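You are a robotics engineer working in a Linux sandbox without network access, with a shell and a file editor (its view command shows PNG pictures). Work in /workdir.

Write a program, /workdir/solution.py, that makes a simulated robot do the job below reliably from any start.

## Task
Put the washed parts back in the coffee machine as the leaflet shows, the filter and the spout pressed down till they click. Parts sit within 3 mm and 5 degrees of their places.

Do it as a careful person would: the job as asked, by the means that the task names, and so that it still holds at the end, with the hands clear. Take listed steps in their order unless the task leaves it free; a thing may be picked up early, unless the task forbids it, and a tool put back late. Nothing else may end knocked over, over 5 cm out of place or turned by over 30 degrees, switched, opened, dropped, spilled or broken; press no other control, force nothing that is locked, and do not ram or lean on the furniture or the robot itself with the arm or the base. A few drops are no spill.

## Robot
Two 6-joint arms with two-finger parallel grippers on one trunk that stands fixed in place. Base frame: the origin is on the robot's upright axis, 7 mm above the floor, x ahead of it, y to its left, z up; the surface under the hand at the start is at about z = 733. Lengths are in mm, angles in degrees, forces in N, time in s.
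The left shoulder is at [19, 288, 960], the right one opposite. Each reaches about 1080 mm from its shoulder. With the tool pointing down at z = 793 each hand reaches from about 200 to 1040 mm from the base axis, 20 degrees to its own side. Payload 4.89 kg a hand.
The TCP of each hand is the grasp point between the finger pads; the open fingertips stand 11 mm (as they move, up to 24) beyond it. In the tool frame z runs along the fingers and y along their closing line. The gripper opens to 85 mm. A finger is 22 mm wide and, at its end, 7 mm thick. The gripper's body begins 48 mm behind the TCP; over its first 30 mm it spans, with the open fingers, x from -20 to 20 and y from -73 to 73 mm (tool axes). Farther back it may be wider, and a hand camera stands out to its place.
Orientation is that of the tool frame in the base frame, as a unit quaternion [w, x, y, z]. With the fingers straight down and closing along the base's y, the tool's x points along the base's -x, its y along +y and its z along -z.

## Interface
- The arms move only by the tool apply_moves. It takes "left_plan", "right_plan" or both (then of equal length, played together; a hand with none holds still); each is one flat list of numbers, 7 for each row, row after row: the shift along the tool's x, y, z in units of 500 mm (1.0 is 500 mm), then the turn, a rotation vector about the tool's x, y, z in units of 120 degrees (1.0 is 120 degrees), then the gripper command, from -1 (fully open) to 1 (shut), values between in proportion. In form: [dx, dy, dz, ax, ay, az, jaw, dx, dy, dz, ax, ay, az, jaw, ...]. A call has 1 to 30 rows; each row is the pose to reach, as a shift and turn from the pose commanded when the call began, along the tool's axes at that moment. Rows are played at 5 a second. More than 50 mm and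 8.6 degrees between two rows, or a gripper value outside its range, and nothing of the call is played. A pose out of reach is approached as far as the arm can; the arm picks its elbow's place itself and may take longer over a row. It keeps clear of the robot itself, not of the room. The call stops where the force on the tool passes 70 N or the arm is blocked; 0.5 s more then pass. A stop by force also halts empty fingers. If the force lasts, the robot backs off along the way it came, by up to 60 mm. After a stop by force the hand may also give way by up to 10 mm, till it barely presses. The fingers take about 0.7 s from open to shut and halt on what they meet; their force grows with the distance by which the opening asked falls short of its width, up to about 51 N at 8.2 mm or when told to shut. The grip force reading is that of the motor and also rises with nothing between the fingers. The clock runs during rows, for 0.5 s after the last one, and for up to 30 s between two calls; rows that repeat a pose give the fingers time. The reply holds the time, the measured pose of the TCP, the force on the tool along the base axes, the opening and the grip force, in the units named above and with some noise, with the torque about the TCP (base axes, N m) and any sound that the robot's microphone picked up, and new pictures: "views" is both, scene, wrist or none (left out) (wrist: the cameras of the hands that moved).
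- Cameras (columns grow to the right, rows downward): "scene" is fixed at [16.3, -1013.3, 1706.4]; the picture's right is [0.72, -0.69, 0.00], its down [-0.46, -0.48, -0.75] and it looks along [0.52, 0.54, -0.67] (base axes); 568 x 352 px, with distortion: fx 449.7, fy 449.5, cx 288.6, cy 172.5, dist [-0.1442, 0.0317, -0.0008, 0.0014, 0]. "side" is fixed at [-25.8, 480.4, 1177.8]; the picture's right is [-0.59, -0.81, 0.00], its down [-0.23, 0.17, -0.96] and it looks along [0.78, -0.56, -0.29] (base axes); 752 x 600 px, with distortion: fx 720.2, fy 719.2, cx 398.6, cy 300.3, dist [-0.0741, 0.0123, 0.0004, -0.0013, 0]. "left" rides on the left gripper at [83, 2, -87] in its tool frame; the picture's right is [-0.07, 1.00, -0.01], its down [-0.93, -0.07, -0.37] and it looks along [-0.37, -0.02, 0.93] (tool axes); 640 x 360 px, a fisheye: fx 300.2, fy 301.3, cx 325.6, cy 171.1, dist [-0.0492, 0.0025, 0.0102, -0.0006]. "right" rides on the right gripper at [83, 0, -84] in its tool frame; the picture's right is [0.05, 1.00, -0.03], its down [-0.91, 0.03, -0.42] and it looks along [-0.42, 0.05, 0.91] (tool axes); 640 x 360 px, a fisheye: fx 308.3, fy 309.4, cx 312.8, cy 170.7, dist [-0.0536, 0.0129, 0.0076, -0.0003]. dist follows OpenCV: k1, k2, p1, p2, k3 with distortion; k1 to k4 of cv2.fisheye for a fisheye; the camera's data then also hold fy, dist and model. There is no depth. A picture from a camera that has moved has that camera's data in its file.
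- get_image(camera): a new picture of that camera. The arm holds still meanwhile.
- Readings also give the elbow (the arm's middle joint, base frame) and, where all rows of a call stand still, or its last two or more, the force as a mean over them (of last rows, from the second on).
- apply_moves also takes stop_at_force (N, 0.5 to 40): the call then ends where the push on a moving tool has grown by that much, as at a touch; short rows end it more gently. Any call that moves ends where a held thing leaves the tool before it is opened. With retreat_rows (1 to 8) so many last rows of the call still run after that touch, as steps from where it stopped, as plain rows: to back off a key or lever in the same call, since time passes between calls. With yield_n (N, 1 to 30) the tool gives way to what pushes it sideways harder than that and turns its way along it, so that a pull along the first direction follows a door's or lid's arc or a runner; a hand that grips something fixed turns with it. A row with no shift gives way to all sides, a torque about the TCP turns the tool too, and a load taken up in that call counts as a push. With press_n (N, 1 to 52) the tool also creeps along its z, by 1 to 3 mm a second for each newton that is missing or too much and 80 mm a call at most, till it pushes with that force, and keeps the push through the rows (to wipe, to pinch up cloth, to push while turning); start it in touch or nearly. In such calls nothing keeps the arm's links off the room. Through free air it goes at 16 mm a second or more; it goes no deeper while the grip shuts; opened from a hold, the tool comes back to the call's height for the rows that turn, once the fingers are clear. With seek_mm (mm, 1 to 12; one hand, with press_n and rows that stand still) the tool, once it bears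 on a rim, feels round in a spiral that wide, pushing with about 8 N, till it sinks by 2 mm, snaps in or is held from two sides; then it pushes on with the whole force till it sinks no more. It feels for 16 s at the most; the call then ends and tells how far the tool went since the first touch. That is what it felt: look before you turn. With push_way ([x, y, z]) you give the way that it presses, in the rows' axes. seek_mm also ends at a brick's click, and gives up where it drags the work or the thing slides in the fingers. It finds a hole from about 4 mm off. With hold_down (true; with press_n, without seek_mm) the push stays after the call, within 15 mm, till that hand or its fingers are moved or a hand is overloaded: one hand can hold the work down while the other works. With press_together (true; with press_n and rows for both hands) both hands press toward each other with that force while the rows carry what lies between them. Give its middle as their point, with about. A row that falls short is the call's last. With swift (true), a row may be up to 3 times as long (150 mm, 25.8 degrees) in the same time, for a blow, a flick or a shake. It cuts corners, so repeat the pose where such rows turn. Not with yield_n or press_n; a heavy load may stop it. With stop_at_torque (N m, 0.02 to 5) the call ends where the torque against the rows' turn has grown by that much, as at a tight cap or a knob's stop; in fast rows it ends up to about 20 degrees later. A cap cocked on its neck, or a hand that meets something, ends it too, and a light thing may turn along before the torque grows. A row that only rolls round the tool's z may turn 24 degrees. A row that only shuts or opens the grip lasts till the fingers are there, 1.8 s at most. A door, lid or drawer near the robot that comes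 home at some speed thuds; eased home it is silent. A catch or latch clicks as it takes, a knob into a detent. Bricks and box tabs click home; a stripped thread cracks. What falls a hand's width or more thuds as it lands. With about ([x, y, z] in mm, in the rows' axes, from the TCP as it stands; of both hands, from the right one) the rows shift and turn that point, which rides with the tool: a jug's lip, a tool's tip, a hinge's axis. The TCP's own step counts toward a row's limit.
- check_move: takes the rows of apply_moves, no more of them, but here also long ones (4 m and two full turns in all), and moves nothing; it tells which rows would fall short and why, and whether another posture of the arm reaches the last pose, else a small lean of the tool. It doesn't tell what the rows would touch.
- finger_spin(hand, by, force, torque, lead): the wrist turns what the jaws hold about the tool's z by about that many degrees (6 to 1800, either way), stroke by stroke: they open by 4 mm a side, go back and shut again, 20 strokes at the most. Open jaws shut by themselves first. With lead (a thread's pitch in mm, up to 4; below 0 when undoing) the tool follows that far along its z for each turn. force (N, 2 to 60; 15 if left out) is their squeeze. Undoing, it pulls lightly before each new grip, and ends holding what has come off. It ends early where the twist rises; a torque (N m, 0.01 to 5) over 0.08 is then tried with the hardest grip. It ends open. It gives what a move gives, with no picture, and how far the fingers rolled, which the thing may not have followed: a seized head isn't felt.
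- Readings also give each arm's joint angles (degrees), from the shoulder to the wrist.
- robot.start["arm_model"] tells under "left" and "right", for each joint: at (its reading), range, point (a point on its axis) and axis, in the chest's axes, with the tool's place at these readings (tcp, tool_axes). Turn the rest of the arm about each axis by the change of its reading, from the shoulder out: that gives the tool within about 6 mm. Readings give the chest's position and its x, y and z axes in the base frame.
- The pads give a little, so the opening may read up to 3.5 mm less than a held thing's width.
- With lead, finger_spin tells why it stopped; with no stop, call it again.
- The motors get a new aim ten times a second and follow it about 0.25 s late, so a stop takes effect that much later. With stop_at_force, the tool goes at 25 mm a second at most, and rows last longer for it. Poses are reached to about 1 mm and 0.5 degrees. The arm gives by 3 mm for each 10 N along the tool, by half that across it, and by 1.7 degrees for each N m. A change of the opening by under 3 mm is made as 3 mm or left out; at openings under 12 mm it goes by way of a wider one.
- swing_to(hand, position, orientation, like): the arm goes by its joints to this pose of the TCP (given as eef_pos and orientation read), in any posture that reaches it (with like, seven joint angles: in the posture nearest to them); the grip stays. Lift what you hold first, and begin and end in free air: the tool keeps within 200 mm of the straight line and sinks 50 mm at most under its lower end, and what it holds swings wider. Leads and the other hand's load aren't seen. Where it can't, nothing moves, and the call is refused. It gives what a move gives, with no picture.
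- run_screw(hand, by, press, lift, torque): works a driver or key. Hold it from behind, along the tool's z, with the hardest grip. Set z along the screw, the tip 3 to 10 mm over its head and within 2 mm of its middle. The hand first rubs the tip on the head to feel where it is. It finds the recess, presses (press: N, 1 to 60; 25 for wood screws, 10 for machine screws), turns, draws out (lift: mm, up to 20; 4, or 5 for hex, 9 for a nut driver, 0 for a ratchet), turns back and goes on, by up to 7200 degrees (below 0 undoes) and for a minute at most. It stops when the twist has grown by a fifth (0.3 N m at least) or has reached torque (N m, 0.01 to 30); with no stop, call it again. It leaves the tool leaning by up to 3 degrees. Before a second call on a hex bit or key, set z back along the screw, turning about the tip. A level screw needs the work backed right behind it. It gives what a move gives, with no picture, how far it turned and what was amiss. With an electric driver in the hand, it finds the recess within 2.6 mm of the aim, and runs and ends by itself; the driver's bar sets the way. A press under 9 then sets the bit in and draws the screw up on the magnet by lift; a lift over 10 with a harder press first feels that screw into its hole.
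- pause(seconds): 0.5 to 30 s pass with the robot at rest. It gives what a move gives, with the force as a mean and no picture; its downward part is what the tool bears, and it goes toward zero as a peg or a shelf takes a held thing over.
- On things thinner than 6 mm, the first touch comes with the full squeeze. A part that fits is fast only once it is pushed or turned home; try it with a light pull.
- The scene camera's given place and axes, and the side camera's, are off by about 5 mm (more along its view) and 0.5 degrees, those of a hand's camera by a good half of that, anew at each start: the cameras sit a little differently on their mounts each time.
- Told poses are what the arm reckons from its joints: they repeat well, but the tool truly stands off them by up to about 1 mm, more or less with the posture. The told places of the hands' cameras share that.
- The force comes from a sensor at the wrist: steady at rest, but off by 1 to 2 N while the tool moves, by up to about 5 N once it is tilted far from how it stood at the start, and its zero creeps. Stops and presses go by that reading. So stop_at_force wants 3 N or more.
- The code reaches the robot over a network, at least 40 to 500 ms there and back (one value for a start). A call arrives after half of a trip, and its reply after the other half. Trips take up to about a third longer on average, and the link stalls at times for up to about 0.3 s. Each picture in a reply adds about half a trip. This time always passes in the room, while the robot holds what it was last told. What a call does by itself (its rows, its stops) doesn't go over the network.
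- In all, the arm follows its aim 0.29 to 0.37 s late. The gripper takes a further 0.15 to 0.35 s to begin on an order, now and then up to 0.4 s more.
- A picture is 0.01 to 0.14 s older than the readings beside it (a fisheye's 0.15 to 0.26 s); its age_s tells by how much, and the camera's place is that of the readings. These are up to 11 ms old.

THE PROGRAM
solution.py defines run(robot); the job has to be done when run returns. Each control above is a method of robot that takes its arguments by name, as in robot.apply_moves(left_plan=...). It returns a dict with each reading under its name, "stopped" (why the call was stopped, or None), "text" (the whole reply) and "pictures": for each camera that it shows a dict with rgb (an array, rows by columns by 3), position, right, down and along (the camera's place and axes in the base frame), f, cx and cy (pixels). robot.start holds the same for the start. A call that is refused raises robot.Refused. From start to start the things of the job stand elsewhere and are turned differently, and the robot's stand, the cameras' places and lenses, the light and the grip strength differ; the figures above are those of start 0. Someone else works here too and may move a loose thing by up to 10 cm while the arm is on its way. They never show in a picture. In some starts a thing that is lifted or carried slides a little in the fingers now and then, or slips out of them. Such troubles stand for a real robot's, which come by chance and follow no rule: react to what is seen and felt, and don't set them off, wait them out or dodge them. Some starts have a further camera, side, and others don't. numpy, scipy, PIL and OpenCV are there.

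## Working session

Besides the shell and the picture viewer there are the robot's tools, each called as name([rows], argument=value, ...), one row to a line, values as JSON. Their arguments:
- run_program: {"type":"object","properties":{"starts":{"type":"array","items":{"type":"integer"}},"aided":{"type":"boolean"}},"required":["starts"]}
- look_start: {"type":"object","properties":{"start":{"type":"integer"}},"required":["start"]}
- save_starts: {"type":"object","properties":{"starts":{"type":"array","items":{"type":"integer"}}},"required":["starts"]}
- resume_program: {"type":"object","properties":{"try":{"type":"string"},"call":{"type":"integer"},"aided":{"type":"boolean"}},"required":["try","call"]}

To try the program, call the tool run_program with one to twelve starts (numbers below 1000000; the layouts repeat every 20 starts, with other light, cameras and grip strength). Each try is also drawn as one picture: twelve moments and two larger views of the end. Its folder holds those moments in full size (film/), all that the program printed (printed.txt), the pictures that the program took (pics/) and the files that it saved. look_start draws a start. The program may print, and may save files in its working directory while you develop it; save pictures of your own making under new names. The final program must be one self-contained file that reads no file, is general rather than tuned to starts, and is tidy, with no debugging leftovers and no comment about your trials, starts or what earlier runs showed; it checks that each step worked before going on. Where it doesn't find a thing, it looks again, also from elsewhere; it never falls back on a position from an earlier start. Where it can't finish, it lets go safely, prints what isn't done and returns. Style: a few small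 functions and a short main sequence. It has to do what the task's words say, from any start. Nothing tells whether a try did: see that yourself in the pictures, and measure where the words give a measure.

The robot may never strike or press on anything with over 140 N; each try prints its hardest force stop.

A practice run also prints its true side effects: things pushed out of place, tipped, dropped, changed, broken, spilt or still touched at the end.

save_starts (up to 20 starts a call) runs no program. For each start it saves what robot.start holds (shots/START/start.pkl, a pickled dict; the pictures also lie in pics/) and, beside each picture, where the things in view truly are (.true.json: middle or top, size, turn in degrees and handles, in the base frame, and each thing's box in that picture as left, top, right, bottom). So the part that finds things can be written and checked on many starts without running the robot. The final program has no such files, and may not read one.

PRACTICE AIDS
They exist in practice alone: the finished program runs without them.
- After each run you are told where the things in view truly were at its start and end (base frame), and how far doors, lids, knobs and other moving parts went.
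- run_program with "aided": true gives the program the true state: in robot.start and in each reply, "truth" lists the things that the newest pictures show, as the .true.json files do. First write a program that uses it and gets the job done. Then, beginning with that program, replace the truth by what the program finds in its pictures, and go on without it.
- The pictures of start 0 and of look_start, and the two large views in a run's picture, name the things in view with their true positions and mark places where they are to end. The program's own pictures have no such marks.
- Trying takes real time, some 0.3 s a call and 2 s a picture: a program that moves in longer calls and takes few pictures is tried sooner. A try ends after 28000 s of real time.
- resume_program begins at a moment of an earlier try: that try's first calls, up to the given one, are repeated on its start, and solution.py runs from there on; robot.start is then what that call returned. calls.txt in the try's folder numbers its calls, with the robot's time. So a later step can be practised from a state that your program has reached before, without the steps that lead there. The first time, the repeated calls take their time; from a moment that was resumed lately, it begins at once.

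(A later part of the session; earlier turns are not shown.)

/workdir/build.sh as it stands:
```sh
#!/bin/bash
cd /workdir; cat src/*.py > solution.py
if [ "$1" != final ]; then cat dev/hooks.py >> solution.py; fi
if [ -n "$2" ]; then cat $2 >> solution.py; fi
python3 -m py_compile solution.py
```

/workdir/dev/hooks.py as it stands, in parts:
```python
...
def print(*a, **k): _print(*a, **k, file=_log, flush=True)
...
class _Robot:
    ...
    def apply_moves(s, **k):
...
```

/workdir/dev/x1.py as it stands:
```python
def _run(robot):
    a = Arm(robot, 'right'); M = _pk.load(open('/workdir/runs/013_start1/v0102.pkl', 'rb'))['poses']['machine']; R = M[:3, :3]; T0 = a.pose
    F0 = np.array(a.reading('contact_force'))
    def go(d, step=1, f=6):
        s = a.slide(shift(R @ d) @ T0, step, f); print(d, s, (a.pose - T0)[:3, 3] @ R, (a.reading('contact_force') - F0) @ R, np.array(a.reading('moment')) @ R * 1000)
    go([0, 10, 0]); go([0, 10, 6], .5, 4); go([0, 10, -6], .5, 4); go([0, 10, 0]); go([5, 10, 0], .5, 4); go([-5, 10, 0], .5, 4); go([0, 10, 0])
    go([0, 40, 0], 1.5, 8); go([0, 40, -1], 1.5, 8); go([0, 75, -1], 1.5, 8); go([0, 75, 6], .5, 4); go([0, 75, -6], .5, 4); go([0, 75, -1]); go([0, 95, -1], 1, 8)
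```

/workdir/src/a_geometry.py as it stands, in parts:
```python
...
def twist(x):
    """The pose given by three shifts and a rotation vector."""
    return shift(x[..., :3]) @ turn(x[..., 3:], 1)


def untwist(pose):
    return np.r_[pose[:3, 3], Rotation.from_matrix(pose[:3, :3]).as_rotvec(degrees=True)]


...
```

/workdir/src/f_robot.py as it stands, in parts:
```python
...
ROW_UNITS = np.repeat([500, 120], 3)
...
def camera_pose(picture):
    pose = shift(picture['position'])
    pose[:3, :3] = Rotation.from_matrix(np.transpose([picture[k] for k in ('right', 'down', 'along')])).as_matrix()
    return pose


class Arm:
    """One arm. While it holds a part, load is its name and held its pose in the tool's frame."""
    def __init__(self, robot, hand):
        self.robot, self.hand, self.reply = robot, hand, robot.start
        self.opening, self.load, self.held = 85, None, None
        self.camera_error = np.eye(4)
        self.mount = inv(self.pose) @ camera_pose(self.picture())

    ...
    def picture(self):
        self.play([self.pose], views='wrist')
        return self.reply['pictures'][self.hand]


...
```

View /workdir/runs/014_start1/film.png

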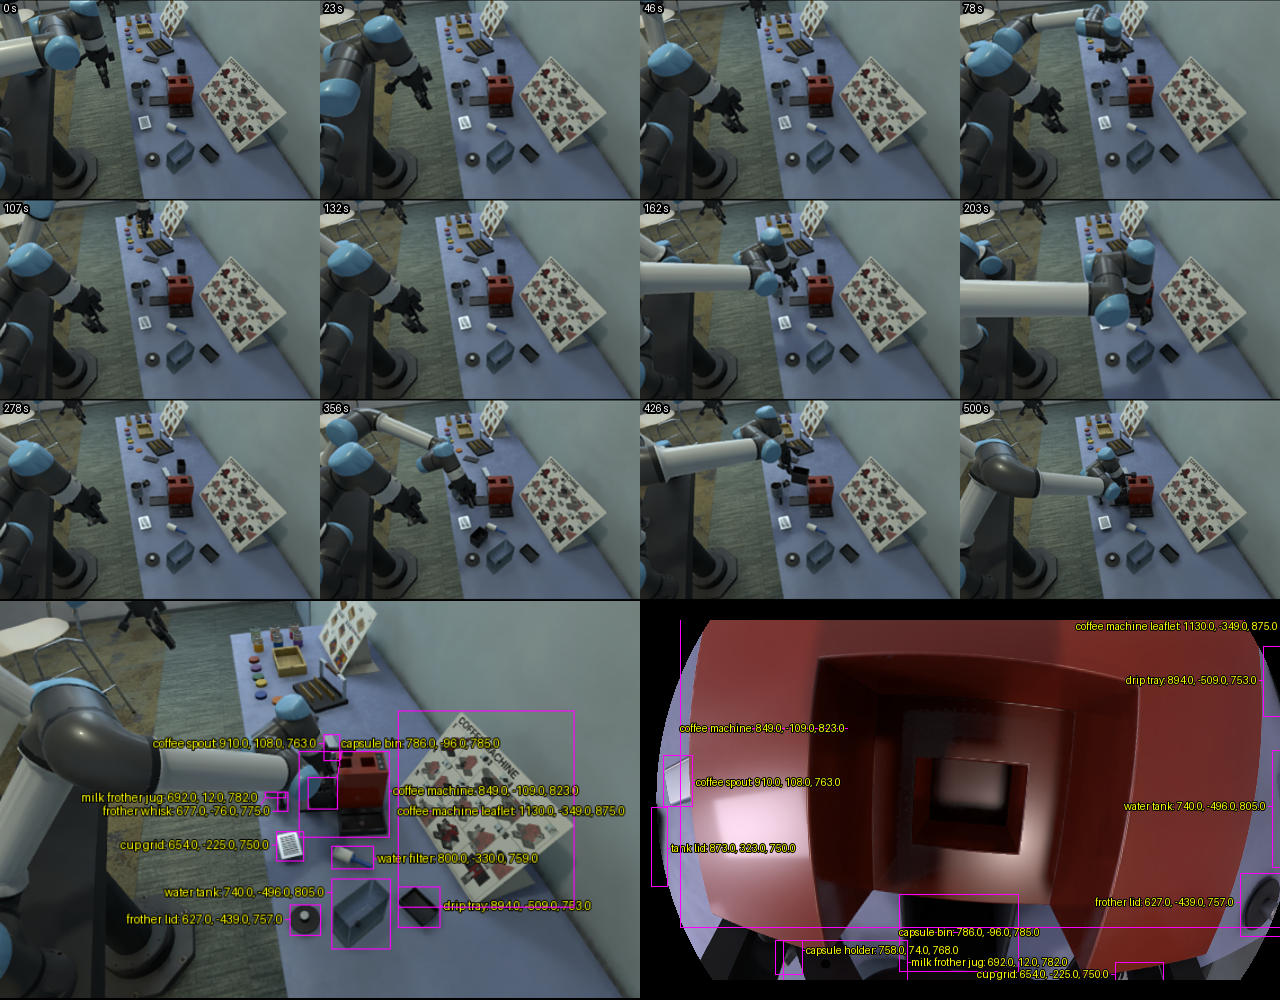

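```bash
cd /workdir; python3 - <<'E'
p='src/f_robot.py'; s=open(p).read()
s=s.replace("self.opening, self.load, self.held = 85, None, None","self.opening, self.load, self.held = self.width, None, None")
s=s.replace("camera_pose(self.picture())","camera_pose(robot.start['pictures'].get(hand) or self.picture())")
open(p,'w').write(s)
p='dev/x1.py'; s=open(p).read()
s=s.replace("    a = Arm(robot, 'right');","    robot.start['pictures']['right'] = _pk.load(open('/workdir/runs/013_start1/v0102.pkl', 'rb'))['pic']; a = Arm(robot, 'right'); a.opening = 0;")
open(p,'w').write(s)
E
./build.sh dev dev/x1.py
```

```text
(no output)
```

resume_program(try="013_start1", call=103)

```text
start 1: the program ran to its end; ended at 481 s after 14 calls; force stops 0; side effects: coffee bin is still touched; picture: runs/015_start1/film.png
truly, at the start (base frame, mm): capsule bin middle [1039.0, 143.0, 776.0], turned 162.0 degrees; drip tray middle [894.0, -509.0, 753.0], turned -162.0 degrees; cup grid middle [654.0, -225.0, 750.0], turned -5.0 degrees; water tank middle [740.0, -496.0, 805.0], turned -72.0 degrees; tank lid middle [873.0, 323.0, 750.0], turned 47.0 degrees; milk frother jug middle [692.0, 12.0, 782.0], turned -155.0 degrees; frother whisk middle [677.0, -76.0, 775.0], turned -169.0 degrees; frother lid middle [627.0, -439.0, 757.0], turned -50.0 degrees; capsule holder middle [758.0, 74.0, 768.0], turned 106.0 degrees; water filter middle [800.0, -330.0, 759.0], turned -49.0 degrees; coffee spout middle [910.0, 108.0, 763.0], turned 178.0 degrees; orange tin lid middle [821.0, 480.0, 749.0], turned -57.0 degrees; blue tin lid middle [765.0, 548.0, 749.0], turned -107.0 degrees; short divider middle [937.0, 458.0, 766.0], turned -83.0 degrees; yellow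 tin lid middle [790.0, 642.0, 749.0], turned -44.0 degrees
truly, at the end (base frame, mm): capsule bin middle [865.0, -121.0, 799.0], turned -107.0 degrees; drip tray middle [894.0, -509.0, 753.0], turned -162.0 degrees; cup grid middle [654.0, -225.0, 750.0], turned -5.0 degrees; water tank middle [740.0, -496.0, 805.0], turned -72.0 degrees; tank lid middle [873.0, 323.0, 750.0], turned 47.0 degrees; milk frother jug middle [692.0, 12.0, 782.0], turned -155.0 degrees; frother whisk middle [677.0, -76.0, 775.0], turned -169.0 degrees; frother lid middle [627.0, -439.0, 757.0], turned -50.0 degrees; capsule holder middle [758.0, 74.0, 768.0], turned 106.0 degrees; water filter middle [800.0, -330.0, 759.0], turned -49.0 degrees; coffee spout middle [910.0, 108.0, 763.0], turned 178.0 degrees; coffee machine middle [849.0, -109.0, 823.0], turned -107.0 degrees; coffee machine leaflet middle [1130.0, -349.0, 875.0], turned -92.0 degrees
```

```bash
cd /workdir/runs; d=$(ls -dt */ | head -1); echo $d; cat $d/log.txt
```

```text
015_start1/
[0, 10, 0] False [ 0.3 10.1  0.7] [ 2.8 -0.3 -0.2] [-364.1 -176.1 -179.9]
[0, 10, 6] True [ 0.5 10.   1.5] [ 1.2  0.1 -1.2] [-430.1    2.3   10. ]
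[0, 10, -6] True [-0.1 10.  -1.5] [1.8 0.5 1. ] [-362.2  -81.3  -70. ]
[0, 10, 0] False [ 0.2 10.2 -0.4] [ 1.7  0.7 -0.1] [-347.4 -129.  -109.9]
[5, 10, 0] True [ 3.2  9.7 -0. ] [0.1 1.1 0.3] [-452.8  -25.7   80. ]
[-5, 10, 0] True [ 0.4  9.5 -0.3] [ 1.1  0.5 -0. ] [-388.3   36.3   40. ]
[0, 10, 0] False [ 0.3 10.1  0.6] [2.2 0.7 0.7] [-324.7 -101.  -140. ]
[0, 40, 0] False [-0.1 39.3 -0.6] [ 3.3 -1.2 -0.1] [-289.  -215.6 -139.9]
[0, 40, -1] False [-0.2 40.1 -0.7] [ 3.2 -1.4  1.6] [-248.5 -244.9 -159.9]
[0, 75, -1] False [ 0.7 75.1 -0.1] [ 4.2 -1.9  2.5] [-322.5 -309.8  -79.9]
[0, 75, 6] True [ 0.2 76.   1.5] [ 3.1 -0.6  0.6] [-430.5 -332.9  -79.9]
[0, 75, -6] True [ 0.  75.6 -0.2] [1.6 0.3 0.3] [-256.8 -184.6  -19.9]
[0, 75, -1] False [ 0.4 75.4 -0.1] [3.5 1.9 2. ] [-221.8 -330.8 -159.9]
[0, 95, -1] True [ 0.1 83.3 -0. ] [ 3.2 -1.2  4.2] [-275.4 -326.6   -9.9]
calls 14 sim 480.9 real 41 in calls 41
```

```bash
cd /workdir; cat > dev/x1.py <<'E'
def _run(robot):
    np.set_printoptions(precision=2)
    robot.start['pictures']['right'] = _pk.load(open('/workdir/runs/013_start1/v0102.pkl', 'rb'))['pic']; a = Arm(robot, 'right'); a.opening = 0
    C = [a.pose]
    def step(d, n=1, hold=2, **k):
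        rows = [[*np.array(d) * min(1, (i + 1) / n) / ROW_UNITS, 1] for i in range(n + hold)]
        a.reply = robot.apply_moves(right_plan=np.ravel(rows).tolist(), **k); C[0] = C[0] @ twist(np.array(d, float)); print(d, n, hold, k, untwist(inv(C[0]) @ a.pose))
    o = [0] * 6
    step(o); step([0, 0, -40, 0, 0, 0], 8); step(o); step(o); step(o, 1, 10)
    for d in ([5, 0, 0, 0, 0, 0], [-5, 0, 0, 0, 0, 0], [0, 5, 0, 0, 0, 0], [0, -5, 0, 0, 0, 0], [0, 0, 0, 0, 0, 2], [0, 0, 0, 0, 0, -2], [0, 0, 0, 2, 0, 0], [0, 0, 0, -2, 0, 0]):
        step(d, 2); step(o)
    for d in ([.4, 0, 0, 0, 0, 0], [-.4, 0, 0, 0, 0, 0], [0, .4, 0, 0, 0, 0], [0, -.4, 0, 0, 0, 0], [0, 0, 0, 0, 0, .3], [0, 0, 0, 0, 0, -.3]): step(d)
    for i in range(3): step([0, 0, 6, 0, 0, 0], 4, stop_at_force=8)
    step(o)
E
./build.sh dev dev/x1.py
```

```text
(no output)
```

resume_program(try="013_start1", call=103)

```text
start 1: the program ran to its end; ended at 491 s after 31 calls; force stops 0; side effects: coffee bin is still touched; picture: runs/016_start1/film.png
truly, at the start (base frame, mm): capsule bin middle [1039.0, 143.0, 776.0], turned 162.0 degrees; drip tray middle [894.0, -509.0, 753.0], turned -162.0 degrees; cup grid middle [654.0, -225.0, 750.0], turned -5.0 degrees; water tank middle [740.0, -496.0, 805.0], turned -72.0 degrees; tank lid middle [873.0, 323.0, 750.0], turned 47.0 degrees; milk frother jug middle [692.0, 12.0, 782.0], turned -155.0 degrees; frother whisk middle [677.0, -76.0, 775.0], turned -169.0 degrees; frother lid middle [627.0, -439.0, 757.0], turned -50.0 degrees; capsule holder middle [758.0, 74.0, 768.0], turned 106.0 degrees; water filter middle [800.0, -330.0, 759.0], turned -49.0 degrees; coffee spout middle [910.0, 108.0, 763.0], turned 178.0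 degrees; orange tin lid middle [821.0, 480.0, 749.0], turned -57.0 degrees; blue tin lid middle [765.0, 548.0, 749.0], turned -107.0 degrees; short divider middle [937.0, 458.0, 766.0], turned -83.0 degrees; yellow tin lid middle [790.0, 642.0, 749.0], turned -44.0 degrees
truly, at the end (base frame, mm): capsule bin middle [778.0, -95.0, 820.0], turned -107.0 degrees; drip tray middle [894.0, -509.0, 753.0], turned -162.0 degrees; cup grid middle [654.0, -225.0, 750.0], turned -5.0 degrees; water tank middle [740.0, -496.0, 805.0], turned -72.0 degrees; tank lid middle [873.0, 323.0, 750.0], turned 47.0 degrees; milk frother jug middle [692.0, 12.0, 782.0], turned -155.0 degrees; frother whisk middle [677.0, -76.0, 775.0], turned -169.0 degrees; frother lid middle [627.0, -439.0, 757.0], turned -50.0 degrees; capsule holder middle [758.0, 74.0, 768.0], turned 106.0 degrees; water filter middle [800.0, -330.0, 759.0], turned -49.0 degrees; coffee spout middle [910.0, 108.0, 763.0], turned 178.0 degrees; coffee machine middle [849.0, -109.0, 823.0], turned -107.0 degrees
```

```bash
cd /workdir/runs; d=$(ls -dt */ | head -1); echo $d; cat $d/log.txt
```

```text
016_start1/
[0, 0, 0, 0, 0, 0] 1 2 {} [-0.09  0.03 -0.03 -0.   -0.    0.  ]
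[0, 0, -40, 0, 0, 0] 8 2 {} [ 0.03  0.13  0.16 -0.   -0.    0.  ]
[0, 0, 0, 0, 0, 0] 1 2 {} [ 0.03  0.13  0.16 -0.   -0.    0.  ]
[0, 0, 0, 0, 0, 0] 1 2 {} [ 0.11  0.1   0.2  -0.   -0.    0.  ]
[0, 0, 0, 0, 0, 0] 1 10 {} [ 0.03  0.13  0.16 -0.   -0.    0.  ]
[5, 0, 0, 0, 0, 0] 2 2 {} [-0.45  0.08 -0.28 -0.   -0.    0.  ]
[0, 0, 0, 0, 0, 0] 1 2 {} [-0.42  0.08 -0.37 -0.   -0.    0.  ]
[-5, 0, 0, 0, 0, 0] 2 2 {} [ 0.47 -0.19 -0.09 -0.   -0.    0.  ]
[0, 0, 0, 0, 0, 0] 1 2 {} [ 0.46 -0.09  0.01 -0.   -0.    0.  ]
[0, 5, 0, 0, 0, 0] 2 2 {} [-0.03  0.09 -0.07 -0.11  0.02 -0.02]
[0, 0, 0, 0, 0, 0] 1 2 {} [-0.06 -0.01 -0.08 -0.   -0.    0.  ]
[0, -5, 0, 0, 0, 0] 2 2 {} [-0.29 -0.17 -0.16 -0.   -0.    0.  ]
[0, 0, 0, 0, 0, 0] 1 2 {} [-0.29 -0.17 -0.16 -0.   -0.    0.  ]
[0, 0, 0, 0, 0, 2] 2 2 {} [-0.05 -0.09 -0.72  0.13 -0.04 -0.2 ]
[0, 0, 0, 0, 0, 0] 1 2 {} [-0.08 -0.08 -0.62  0.13 -0.04 -0.2 ]
[0, 0, 0, 0, 0, -2] 2 2 {} [ 0.12  0.05 -0.44  0.28  0.08 -0.18]
[0, 0, 0, 0, 0, 0] 1 2 {} [ 0.12  0.05 -0.44  0.28  0.08 -0.18]
[0, 0, 0, 2, 0, 0] 2 2 {} [-0.1   0.2  -0.32  0.12  0.03  0.04]
[0, 0, 0, 0, 0, 0] 1 2 {} [-0.25  0.13 -0.27  0.12  0.03  0.04]
[0, 0, 0, -2, 0, 0] 2 2 {} [-0.11  0.09 -0.1   0.37  0.06 -0.05]
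[0, 0, 0, 0, 0, 0] 1 2 {} [-0.08  0.08 -0.2   0.37  0.06 -0.05]
[0.4, 0, 0, 0, 0, 0] 1 2 {} [-0.48  0.08 -0.2   0.37  0.06 -0.05]
[-0.4, 0, 0, 0, 0, 0] 1 2 {} [-0.08  0.08 -0.2   0.37  0.06 -0.05]
[0, 0.4, 0, 0, 0, 0] 1 2 {} [-0.08 -0.32 -0.2   0.37  0.06 -0.05]
[0, -0.4, 0, 0, 0, 0] 1 2 {} [-0.08  0.08 -0.2   0.37  0.06 -0.05]
[0, 0, 0, 0, 0, 0.3] 1 2 {} [-0.3   0.03  0.04  0.14  0.47 -0.01]
[0, 0, 0, 0, 0, -0.3] 1 2 {} [ 0.13  0.17 -0.66  0.31  0.43 -0.05]
[0, 0, 6, 0, 0, 0] 4 2 {'stop_at_force': 8} [ 0.16  0.33 -0.45  0.33  0.44 -0.16]
[0, 0, 6, 0, 0, 0] 4 2 {'stop_at_force': 8} [ 0.25  0.47 -0.12  0.33  0.44 -0.16]
[0, 0, 6, 0, 0, 0] 4 2 {'stop_at_force': 8} [ 0.38  0.65 -0.41  0.31  0.32 -0.16]
[0, 0, 0, 0, 0, 0] 1 2 {} [ 0.41  0.65 -0.51  0.33  0.44 -0.16]
calls 31 sim 491.0 real 43 in calls 43
```

```bash
cd /workdir && wc -l src/*.py dev/*.py && cat build.sh
```

```text
   168 src/a_geometry.py
    71 src/b_parts.py
    84 src/c_kinematics.py
   184 src/d_vision.py
   220 src/e_planning.py
   117 src/f_robot.py
   109 src/g_finding.py
   116 src/h_handling.py
    26 src/i_main.py
   133 dev/base.py
    10 dev/d1.py
    16 dev/d2.py
    17 dev/d3.py
     9 dev/d4.py
    14 dev/d5.py
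     8 dev/d6.py
    29 dev/d7.py
    14 dev/e1.py
    28 dev/e2.py
    42 dev/e3.py
    45 dev/e4.py
    33 dev/e5.py
    18 dev/fake.py
    24 dev/fm.py
    31 dev/fp.py
   112 dev/geo.py
    37 dev/hooks.py
    30 dev/off.py
    29 dev/p1.py
    16 dev/p2.py
     7 dev/stub.py
    10 dev/sv.py
    15 dev/t0.py
    14 dev/t1.py
    10 dev/v3.py
    19 dev/v4.py
     4 dev/v5.py
    17 dev/v6.py
    13 dev/viz.py
    14 dev/x1.py
  1913 total
#!/bin/bash
cd /workdir; cat src/*.py > solution.py
if [ "$1" != final ]; then cat dev/hooks.py >> solution.py; fi
if [ -n "$2" ]; then cat $2 >> solution.py; fi
python3 -m py_compile solution.py
```

```bash
cd /workdir && cat src/a_geometry.py src/b_parts.py src/c_kinematics.py
```

```text
"""Reassemble the coffee machine: find each part by its edges, plan a grasp, seat it by feel, check it by eye.

Lengths are in mm and angles in degrees; a pose is a 4 x 4 matrix, and most functions take stacks of them.
"""
from dataclasses import dataclass
from functools import lru_cache
from itertools import product
from operator import itemgetter

import cv2
import numpy as np
from numpy.linalg import inv, norm
from scipy import ndimage, sparse
from scipy.sparse.csgraph import dijkstra
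from scipy.spatial import ConvexHull
from scipy.spatial.transform import Rotation

X, Y, Z = np.eye(3)
SIDE = {'left': 1, 'right': -1}
OTHER = {'left': 'right', 'right': 'left'}


class Trouble(Exception):
    """A step did not work as planned."""


class Lost(Trouble):
    """A part is no longer where it was."""

    def __init__(self, name, place):
        super().__init__(f'the {name} is not where it was')
        self.name, self.place = name, place


# ---------------------------------------------------------------- geometry

def turn(axis, degrees):
    vectors = np.radians(degrees)[..., None] * np.asarray(axis, float)
    pose = np.tile(np.eye(4), vectors.shape[:-1] + (1, 1))
    pose[..., :3, :3] = Rotation.from_rotvec(vectors.reshape(-1, 3)).as_matrix().reshape(vectors.shape + (3,))
    return pose


def shift(vector):
    pose = np.tile(np.eye(4), np.shape(vector)[:-1] + (1, 1))
    pose[..., :3, 3] = vector
    return pose


def twist(x):
    """The pose given by three shifts and a rotation vector."""
    return shift(x[..., :3]) @ turn(x[..., 3:], 1)


def untwist(pose):
    return np.r_[pose[:3, 3], Rotation.from_matrix(pose[:3, :3]).as_rotvec(degrees=True)]


def carry(pose, points):
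    return points @ np.swapaxes(pose[..., :3, :3], -1, -2) + pose[..., None, :3, 3]


def unit(vector):
    return vector / (norm(vector, axis=-1, keepdims=True) + 1e-12)


def aligned(a, b):
    """The least turn that takes direction a to b."""
    return turn(unit(np.cross(a, b) + 1e-6 * Y), np.degrees(np.arccos(np.clip(a @ b, -1, 1))))


AIR, DARK, LIGHT, COLOUR, GLASS = range(5)


def box(x, y, z, tone):
    """A block; a single number stands for that much to either side."""
    ends = np.array([(-v, v) if np.isscalar(v) else v for v in (x, y, z)], float)
    return False, ends.mean(1), np.ptp(ends, axis=1) / 2, tone


def disc(radius, z, tone, x=0, y=0):
    """An upright cylinder."""
    return True, *box((x - radius, x + radius), (y - radius, y + radius), z, tone)[1:]


def spaced(half):
    count = int(half / 1.5)
    return ((np.arange(count) + .5) / max(count, 1) * 2 - 1)[:, None] * half


def corner_distance(*outside):
    """The signed distance from a body, given those from its faces, which stand at right angles."""
    return np.sqrt(sum(np.maximum(v, 0) ** 2 for v in outside)) + np.minimum(np.maximum.reduce(outside), 0)


class Shape:
    """Blocks and cylinders, each laid over those before it; those of AIR are hollows."""

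    def __init__(self, *pieces):
        self.pieces = pieces
        self.round, self.middle, self.half, self.tone = map(np.array, zip(*pieces))
        self.low, self.high = (self.middle - self.half).min(0), (self.middle + self.half).max(0)
        self.centre, self.radius = (self.low + self.high) / 2, norm(self.high - self.low) / 2
        lines = []
        for is_round, middle, half, _ in pieces:
            if is_round:
                ring = turn(Z, spaced(np.pi * half[0])[:, 0] * 57.3 / half[0])
                lines += [(middle + (ring[:, :3, 0] + end * Z) * half, ring[:, :3, 1]) for end in (-1, 1)]
            else:
                lines += [(middle + np.roll([0, i, j], a) * half + spaced(half[a]) * np.eye(3)[a], np.eye(3)[a])
                          for a, i, j in product(range(3), (-1, 1), (-1, 1))]
        points, along = np.hstack([np.broadcast_arrays(*line) for line in lines])
        across = np.where(abs(along[:, 2:]) > .5, X, Z)
        a, b, c, d = (self.tone_at(points + .05 * (i * across + j * np.cross(along, across)))
                      for i, j in ((1, 1), (1, -1), (-1, -1), (-1, 1)))
        crease = ~((a == b) & (c == d) | (a == d) & (b == c))
        self.points, self.along = points[crease], along[crease]
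        headroom = np.outer((self.tone == AIR) & (self.tone_at(self.middle + (self.half + .1) * Z) == AIR), 40 * Z)
        self.pieces = list(zip(self.round, self.middle + headroom, self.half + headroom, self.tone))

    def piece_distances(self, points):
        for is_round, middle, half, tone in self.pieces:
            x, y, z = (abs(points[..., i] - middle[i]) for i in range(3))
            out = (np.hypot(x, y) - half[0], z - half[2]) if is_round else (x - half[0], y - half[1], z - half[2])
            yield corner_distance(*out), tone

    def tone_at(self, points):
        tones = np.zeros(len(points), int)
        for distance, tone in self.piece_distances(points):
            tones[distance < 0] = tone
        return tones

    def distance(self, points):
        result = np.inf
        for distance, tone in self.piece_distances(points):
            result = np.minimum(result, distance) if tone else corner_distance(result, -distance)
        return result

    def cast(self, eye, rays):
        """Where each ray first meets something opaque, in ray lengths, and the tone there."""
        start, step = (eye - self.middle) / self.half, rays[:, None] / self.half + 1e-12
        near, far = -start / step - abs(1 / step), -start / step + abs(1 / step)
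        square = (step[..., :2] ** 2).sum(-1)
        closest = -(step * start)[..., :2].sum(-1) / square
        chord = np.sqrt(np.maximum(closest ** 2 - ((start[:, :2] ** 2).sum(-1) - 1) / square, 0))
        enter = np.where(self.round, np.maximum(closest - chord, near[..., 2]), near.max(-1))
        leave = np.where(self.round, np.minimum(closest + chord, far[..., 2]), far.min(-1))
        depth = np.where(self.tone == AIR, leave, enter) + 1e-6
        tones = np.zeros(depth.shape, int)
        for k, tone in enumerate(self.tone):
            tones[(depth > enter[:, k, None]) & (depth < leave[:, k, None]) & (depth > 0)] = tone % GLASS
        depth[tones == AIR] = np.inf
        return depth.min(1), tones[np.arange(len(rays)), depth.argmin(1)]

    def edges(self, eye):
        """Points on the creases and outlines that show from eye, and their directions."""
        lines = [(self.points, self.along)]
        for is_round, middle, half, tone in self.pieces:
            toward = (eye - middle) * [1, 1, 0]
            if is_round and tone and norm(toward) > half[0]:
                angle = np.degrees(np.arccos(half[0] / norm(toward)))
                lines += [(middle + carry(turn(Z, a), unit(toward) * half) + spaced(half[2]) * Z, Z)
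                          for a in (-angle, angle)]
        points, along = np.hstack([np.broadcast_arrays(*line) for line in lines])
        shown = (1 - self.cast(eye, points - eye)[0]) * norm(points - eye, axis=1) < .7
        return points[shown], along[shown]


# ---------------------------------------------------------------- the machine and its parts

COUNTER = 740  # its rough height
MACHINE_TOP = np.array([28, 52, 161.2])  # a bare spot, away from the buttons
SHAPES = dict(
    machine=Shape(
        box((-145.8, 130.8), (0, 134.8), (0, 20.5), DARK), box(45, (0, 134.8), (20.5, 161.2), COLOUR),
        box(36, (-113.4, 0), (0, 10), DARK), box(30.3, (-108.4, -24.2), (3.8, 10), AIR),
        box((64.6, 124), (8.1, 127.7), (9.3, 20.5), AIR), disc(8, (8.3, 9.3), LIGHT, 94.2, 68),
        box(28.4, (0, 80.5), (20.5, 92.2), AIR), box(18.7, (0, 39.9), (139.7, 161.2), AIR),
        box(10.3, (11.5, 28.3), (119, 139.7), AIR), box(19.5, (65.5, 104.5), (132.4, 161.2), AIR),
        disc(39.6, (20.5, 28.9), LIGHT, -103, 68), disc(35.6, (20.5, 28.9), AIR, -103, 68),
        disc(11, (19.5, 20.5), LIGHT, -103, 68), box(35, (110.4, 130.3), (160.2, 161.2), DARK)),
    leaflet=Shape(box(210, (0, 2), (0, 303.5), LIGHT)),
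    bin=Shape(box(27.5, 40, (0, 68), DARK), box(25, 37.7, (3, 68), AIR), box(5.1, (-61, -40), (29, 65), DARK)),
    tray=Shape(box(29, 41, (0, 22), DARK), box(26.2, 38.4, (2.5, 22), AIR)),
    grid=Shape(box(25.2, 37.2, (0, 7), DARK), box(29, 41, (7, 15), LIGHT),
               *(box(20, (y - 1.5, y + 1.5), (14, 15), DARK) for y in np.linspace(-30, 30, 9))),
    tank=Shape(box(29, 59, (0, 125), GLASS), box(26.4, 56.4, (3, 125), AIR), disc(6.8, (3, 15), DARK)),
    filter=Shape(disc(17, (0, 49.5), LIGHT), disc(12, (49.5, 54.5), COLOUR), disc(6.4, (54.5, 108), COLOUR),
                 disc(7.2, (0, 14), AIR)),
    tank_lid=Shape(box(25.3, 55.3, (0, 7), DARK), box(29, 59, (7, 15), DARK)),
    jug=Shape(disc(35, (0, 80), LIGHT), disc(32, (3.5, 80), AIR), box((-68, -35), 6.8, (60, 72.5), DARK),
              box((-68, -55.6), 6.8, (24, 60), DARK)),
    whisk=Shape(disc(16, (2.2, 6.7), LIGHT), disc(11, (0, 8.3), DARK), disc(6, (8.3, 66), DARK)),
    frother_lid=Shape(disc(31, (0, 5.7), DARK), disc(36, (5.7, 10), DARK), disc(11, (10, 30), LIGHT)),
    holder=Shape(box(19, 19, (0, 30), LIGHT), box(16.6, 16.6, (3, 30), AIR), box(11, (13.2, 19), (30, 52), LIGHT)),
    spout=Shape(box(18, 50.4, (20, 42), LIGHT), box(10, (24.2, 40), (0, 20), DARK), disc(7, (0, 20), DARK, 0, -36.7)))


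@dataclass
class Part:
    base: str  # the thing that it sits in
    seat: tuple  # its place, in that thing's frame
    mouth: tuple  # from there to where it just enters its seat
    entry: tuple  # from there to where it is well clear of the machine
    symmetry: int  # how many turns about its upright look alike
    holds: list  # each: x, y, z to which the pads reach, the bearing of their faces, the width between them
    button: tuple = None  # where it is pressed till it clicks


def walls(x, y, z):
    return [(x, 0, z, 90, 3), (-x, 0, z, 90, 3), (0, y, z, 0, 3), (0, -y, z, 0, 3)]


ROUND = 0
PARTS = dict(  # in the leaflet's order
    bin=Part('machine', (0, 40.3, 20.5), (0, -80.5, 1.8), (0, -105, 12), 1,
             [(0, -57, 38, 90, 10), (0, 0, 40, 90, 55), (0, 0, 25, 90, 55), *walls(26.3, 38.8, 54)]),
    tray=Part('machine', (0, -66.3, 3.8), (0, 0, 6.2), (0, -18, 28), 2,
              [(0, y, z, 90, 58) for y in (0, 25) for z in (10, 16)] + walls(27.6, 39.7, 8)[::2]),
    grid=Part('tray', (0, 0, 15), (0, 0, 7), (0, -18, 28), 2,
              [(0, y, z, 90, 58) for y in (0, 25) for z in (6.5, 12.5)]),
    tank=Part('machine', (94.3, 67.9, 9.3), (0, 0, 11.2), (6, 0, 30), 2,
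              [(0, y, z, 90, 58) for y, z in ((0, 100), (0, 116), (30, 65), (0, 25))] + walls(27.7, 57.7, 102)[::2]),
    filter=Part('tank', (0, 0, 3), (0, 0, 12), (0, 0, 136), ROUND,
                [(0, 0, 93, 0, 13), (0, 0, 84, 0, 13), (0, 0, 22, 0, 34)], (0, 0, 108)),
    tank_lid=Part('tank', (0, 0, 118), (0, 0, 7), (14, 0, 28), 2,
                  [(0, y, z, 90, 58) for y in (0, 35) for z in (6.5, 12.5)]),
    jug=Part('machine', (-103, 68, 20.5), (0, 0, 8.4), (0, 0, 26), 1,
             [(0, 0, 30, 0, 70), (-54, 0, 50, 0, 14), *((0, 0, 52, bearing, 70) for bearing in range(-60, 61, 20)),
              *((*turn(Z, bearing)[:2, 1] * 33, 60, bearing, 5) for bearing in range(135, 406, 15))]),
    whisk=Part('jug', (0, 0, 3.5), (0, 0, 12), (0, 0, 90), ROUND,
               [(0, 0, 54, 0, 12), (0, 0, 46, 0, 12), (0, 0, 14, 0, 12)]),
    frother_lid=Part('jug', (0, 0, 74.3), (0, 0, 5.7), (0, 0, 26), ROUND, [(0, 0, 12, 0, 22), (0, 0, 13, 0, 72)]),
    holder=Part('machine', (0, 85, 132.4), (0, 0, 28.8), (0, 0, 46), 1,
                [(0, 16, 33, 90, 22), (0, 16, 33, 0, 6), (0, 0, 8, 90, 38), (0, 0, 8, 0, 38), (0, 0, 22, 90, 38)]),
    spout=Part('machine', (0, -12.2, 119.7), (0, 0, 20), (0, 0, 58), 1,
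               [(0, y, z, 90, 36) for y in (-30, -7, 30) for z in (21, 38)], (0, 32, 42)))


# ---------------------------------------------------------------- the robot's body

SHOULDER = np.array([60, 420, 960])
UPPER_ARM, FOREARM, WRIST_SIDE, WRIST_AHEAD, HAND_LENGTH = 425, 392, 134, 100, 242
JOINT_RANGE = np.array([(-120, 120), (-60, 108), (7, 155), (-60, 265), (14, 166), (-171, 171)])
POINTING_DOWN = np.diag([-1., 1, -1, 1])


def mirrored(hand, pose):
    mirror = np.diag([1, SIDE[hand], 1, 1])
    return mirror @ pose @ mirror


def arm_frames(hand, joints):
    """The poses of shoulder, elbow, the wrist's three corners and the tool."""
    q = np.moveaxis(joints, -1, 0)
    frames = [shift(SHOULDER) @ turn(Z, -q[0])]
    for link in (turn(Y, q[1]) @ shift(UPPER_ARM * Z), turn(Y, q[2]) @ shift(FOREARM * Z),
                 turn(Y, -q[3]) @ shift(-WRIST_SIDE * Y), shift(WRIST_AHEAD * X),
                 turn(X, q[4] - 90) @ turn(Z, q[5]) @ shift(-HAND_LENGTH * Z) @ POINTING_DOWN):
        frames.append(frames[-1] @ link)
    return mirrored(hand, np.array(frames))


def joint_angles(hand, tool):
    """The joint angles that reach a tool pose; nan where none do."""
    pose = mirrored(hand, tool @ POINTING_DOWN)
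    x, y, z = np.moveaxis(pose[..., :3, 3] + HAND_LENGTH * pose[..., :3, 2] - SHOULDER, -1, 0)
    with np.errstate(invalid='ignore'):
        bearing = np.arctan2(y, x) + np.arcsin(WRIST_SIDE / np.hypot(x, y))
        wrist = turn(Z, -np.degrees(np.nan_to_num(bearing))) @ pose
        pitch = np.arctan2(wrist[..., 0, 2], wrist[..., 2, 2])
        up = z + WRIST_AHEAD * np.sin(pitch)
        out = np.sqrt(x * x + y * y - WRIST_SIDE ** 2) - WRIST_AHEAD * np.cos(pitch)
        elbow = np.arccos((out ** 2 + up ** 2 - UPPER_ARM ** 2 - FOREARM ** 2) / (2 * UPPER_ARM * FOREARM))
        lift = np.arctan2(out, up) - np.arctan2(FOREARM * np.sin(elbow), UPPER_ARM + FOREARM * np.cos(elbow))
        return np.degrees(np.stack([-bearing, lift, elbow, lift + elbow - pitch, np.arccos(wrist[..., 1, 2]),
                                    np.arctan2(wrist[..., 1, 0], wrist[..., 1, 1])], -1))


def joint_margin(joints):
    return np.nan_to_num(np.minimum(joints - JOINT_RANGE[:, 0], JOINT_RANGE[:, 1] - joints).min(-1), nan=-1)


def fingertip(opening):
    """How far the fingertips stand beyond the TCP."""
    return np.sqrt(57.5 ** 2 - (opening / 2 - 5.7) ** 2) - 33


@lru_cache
def finger_shape(opening):
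    """What the fingers hide in a picture."""
    half, tip = opening / 2, fingertip(opening)
    blocks = (12.5, -.5, 14, -38, 1.5), (21, -1, 19, -70, -35), (16, 0, 33, -70, -37)
    return Shape(box(22, 75, (-110, -46), DARK), disc(42, (-330, -100), DARK),
                 *(box(x, (side * (half + inner), side * (half + outer)), (tip + back, tip + front), DARK)
                   for side in (-1, 1) for x, inner, outer, back, front in blocks))


@lru_cache
def hand_balls(opening):
    """Balls (x, y, z, radius) that fill the hand."""
    half, tip = opening / 2, fingertip(opening)
    finger = [(x, half + 3, tip - 3, 3.2) for x in (-8.5, 0, 8.5)]
    finger += [(x, half + 6, tip - z, 6) for x in (-5, 5) for z in (9, 18, 27, 36)]
    finger += [(x, half + 8, tip - 45, 8.5) for x in (-12, 12)] + [(x, half / 2 + 10, -48, 9) for x in (-12, 12)]
    finger += [*np.linspace((0, half + 23, tip - 52, 10), (0, 59 + half / 20, -69 - half / 2, 10), 4)]
    finger += [(0, half + 13, tip - 38, 8), (0, 14, -67, 21), (0, 24, -86, 20), (-44, 8, -96, 18), (-44, 8, -110, 18),
               (16, 16, -118, 20), (-16, 16, -118, 20)]
    body = [(0, 0, -z, 42) for z in range(140, 300, 30)] + [(80, 0, -100, 28), (52, 0, -118, 14)]
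    return np.vstack([finger, np.multiply(finger, [1, -1, 1, 1]), body])


def arm_balls(hand, joints, balls):
    """Middles and radii of balls that fill the arm, and of the given ones that ride with the tool."""
    frames = arm_frames(hand, joints)
    corners = frames[..., None, :3, 3]
    middles, radii = [carry(frames[-1], balls[:, :3])], [balls[:, 3]]
    for k, (first, count, radius) in enumerate(((.4, 4, 75), (.15, 8, 48), (.4, 3, 46), (.3, 2, 42))):
        middles.append(corners[k] + np.linspace(first, 1, count)[:, None] * (corners[k + 1] - corners[k]))
        radii.append(np.full(count, radius))
    return np.concatenate(middles, -2), np.concatenate(radii)
```

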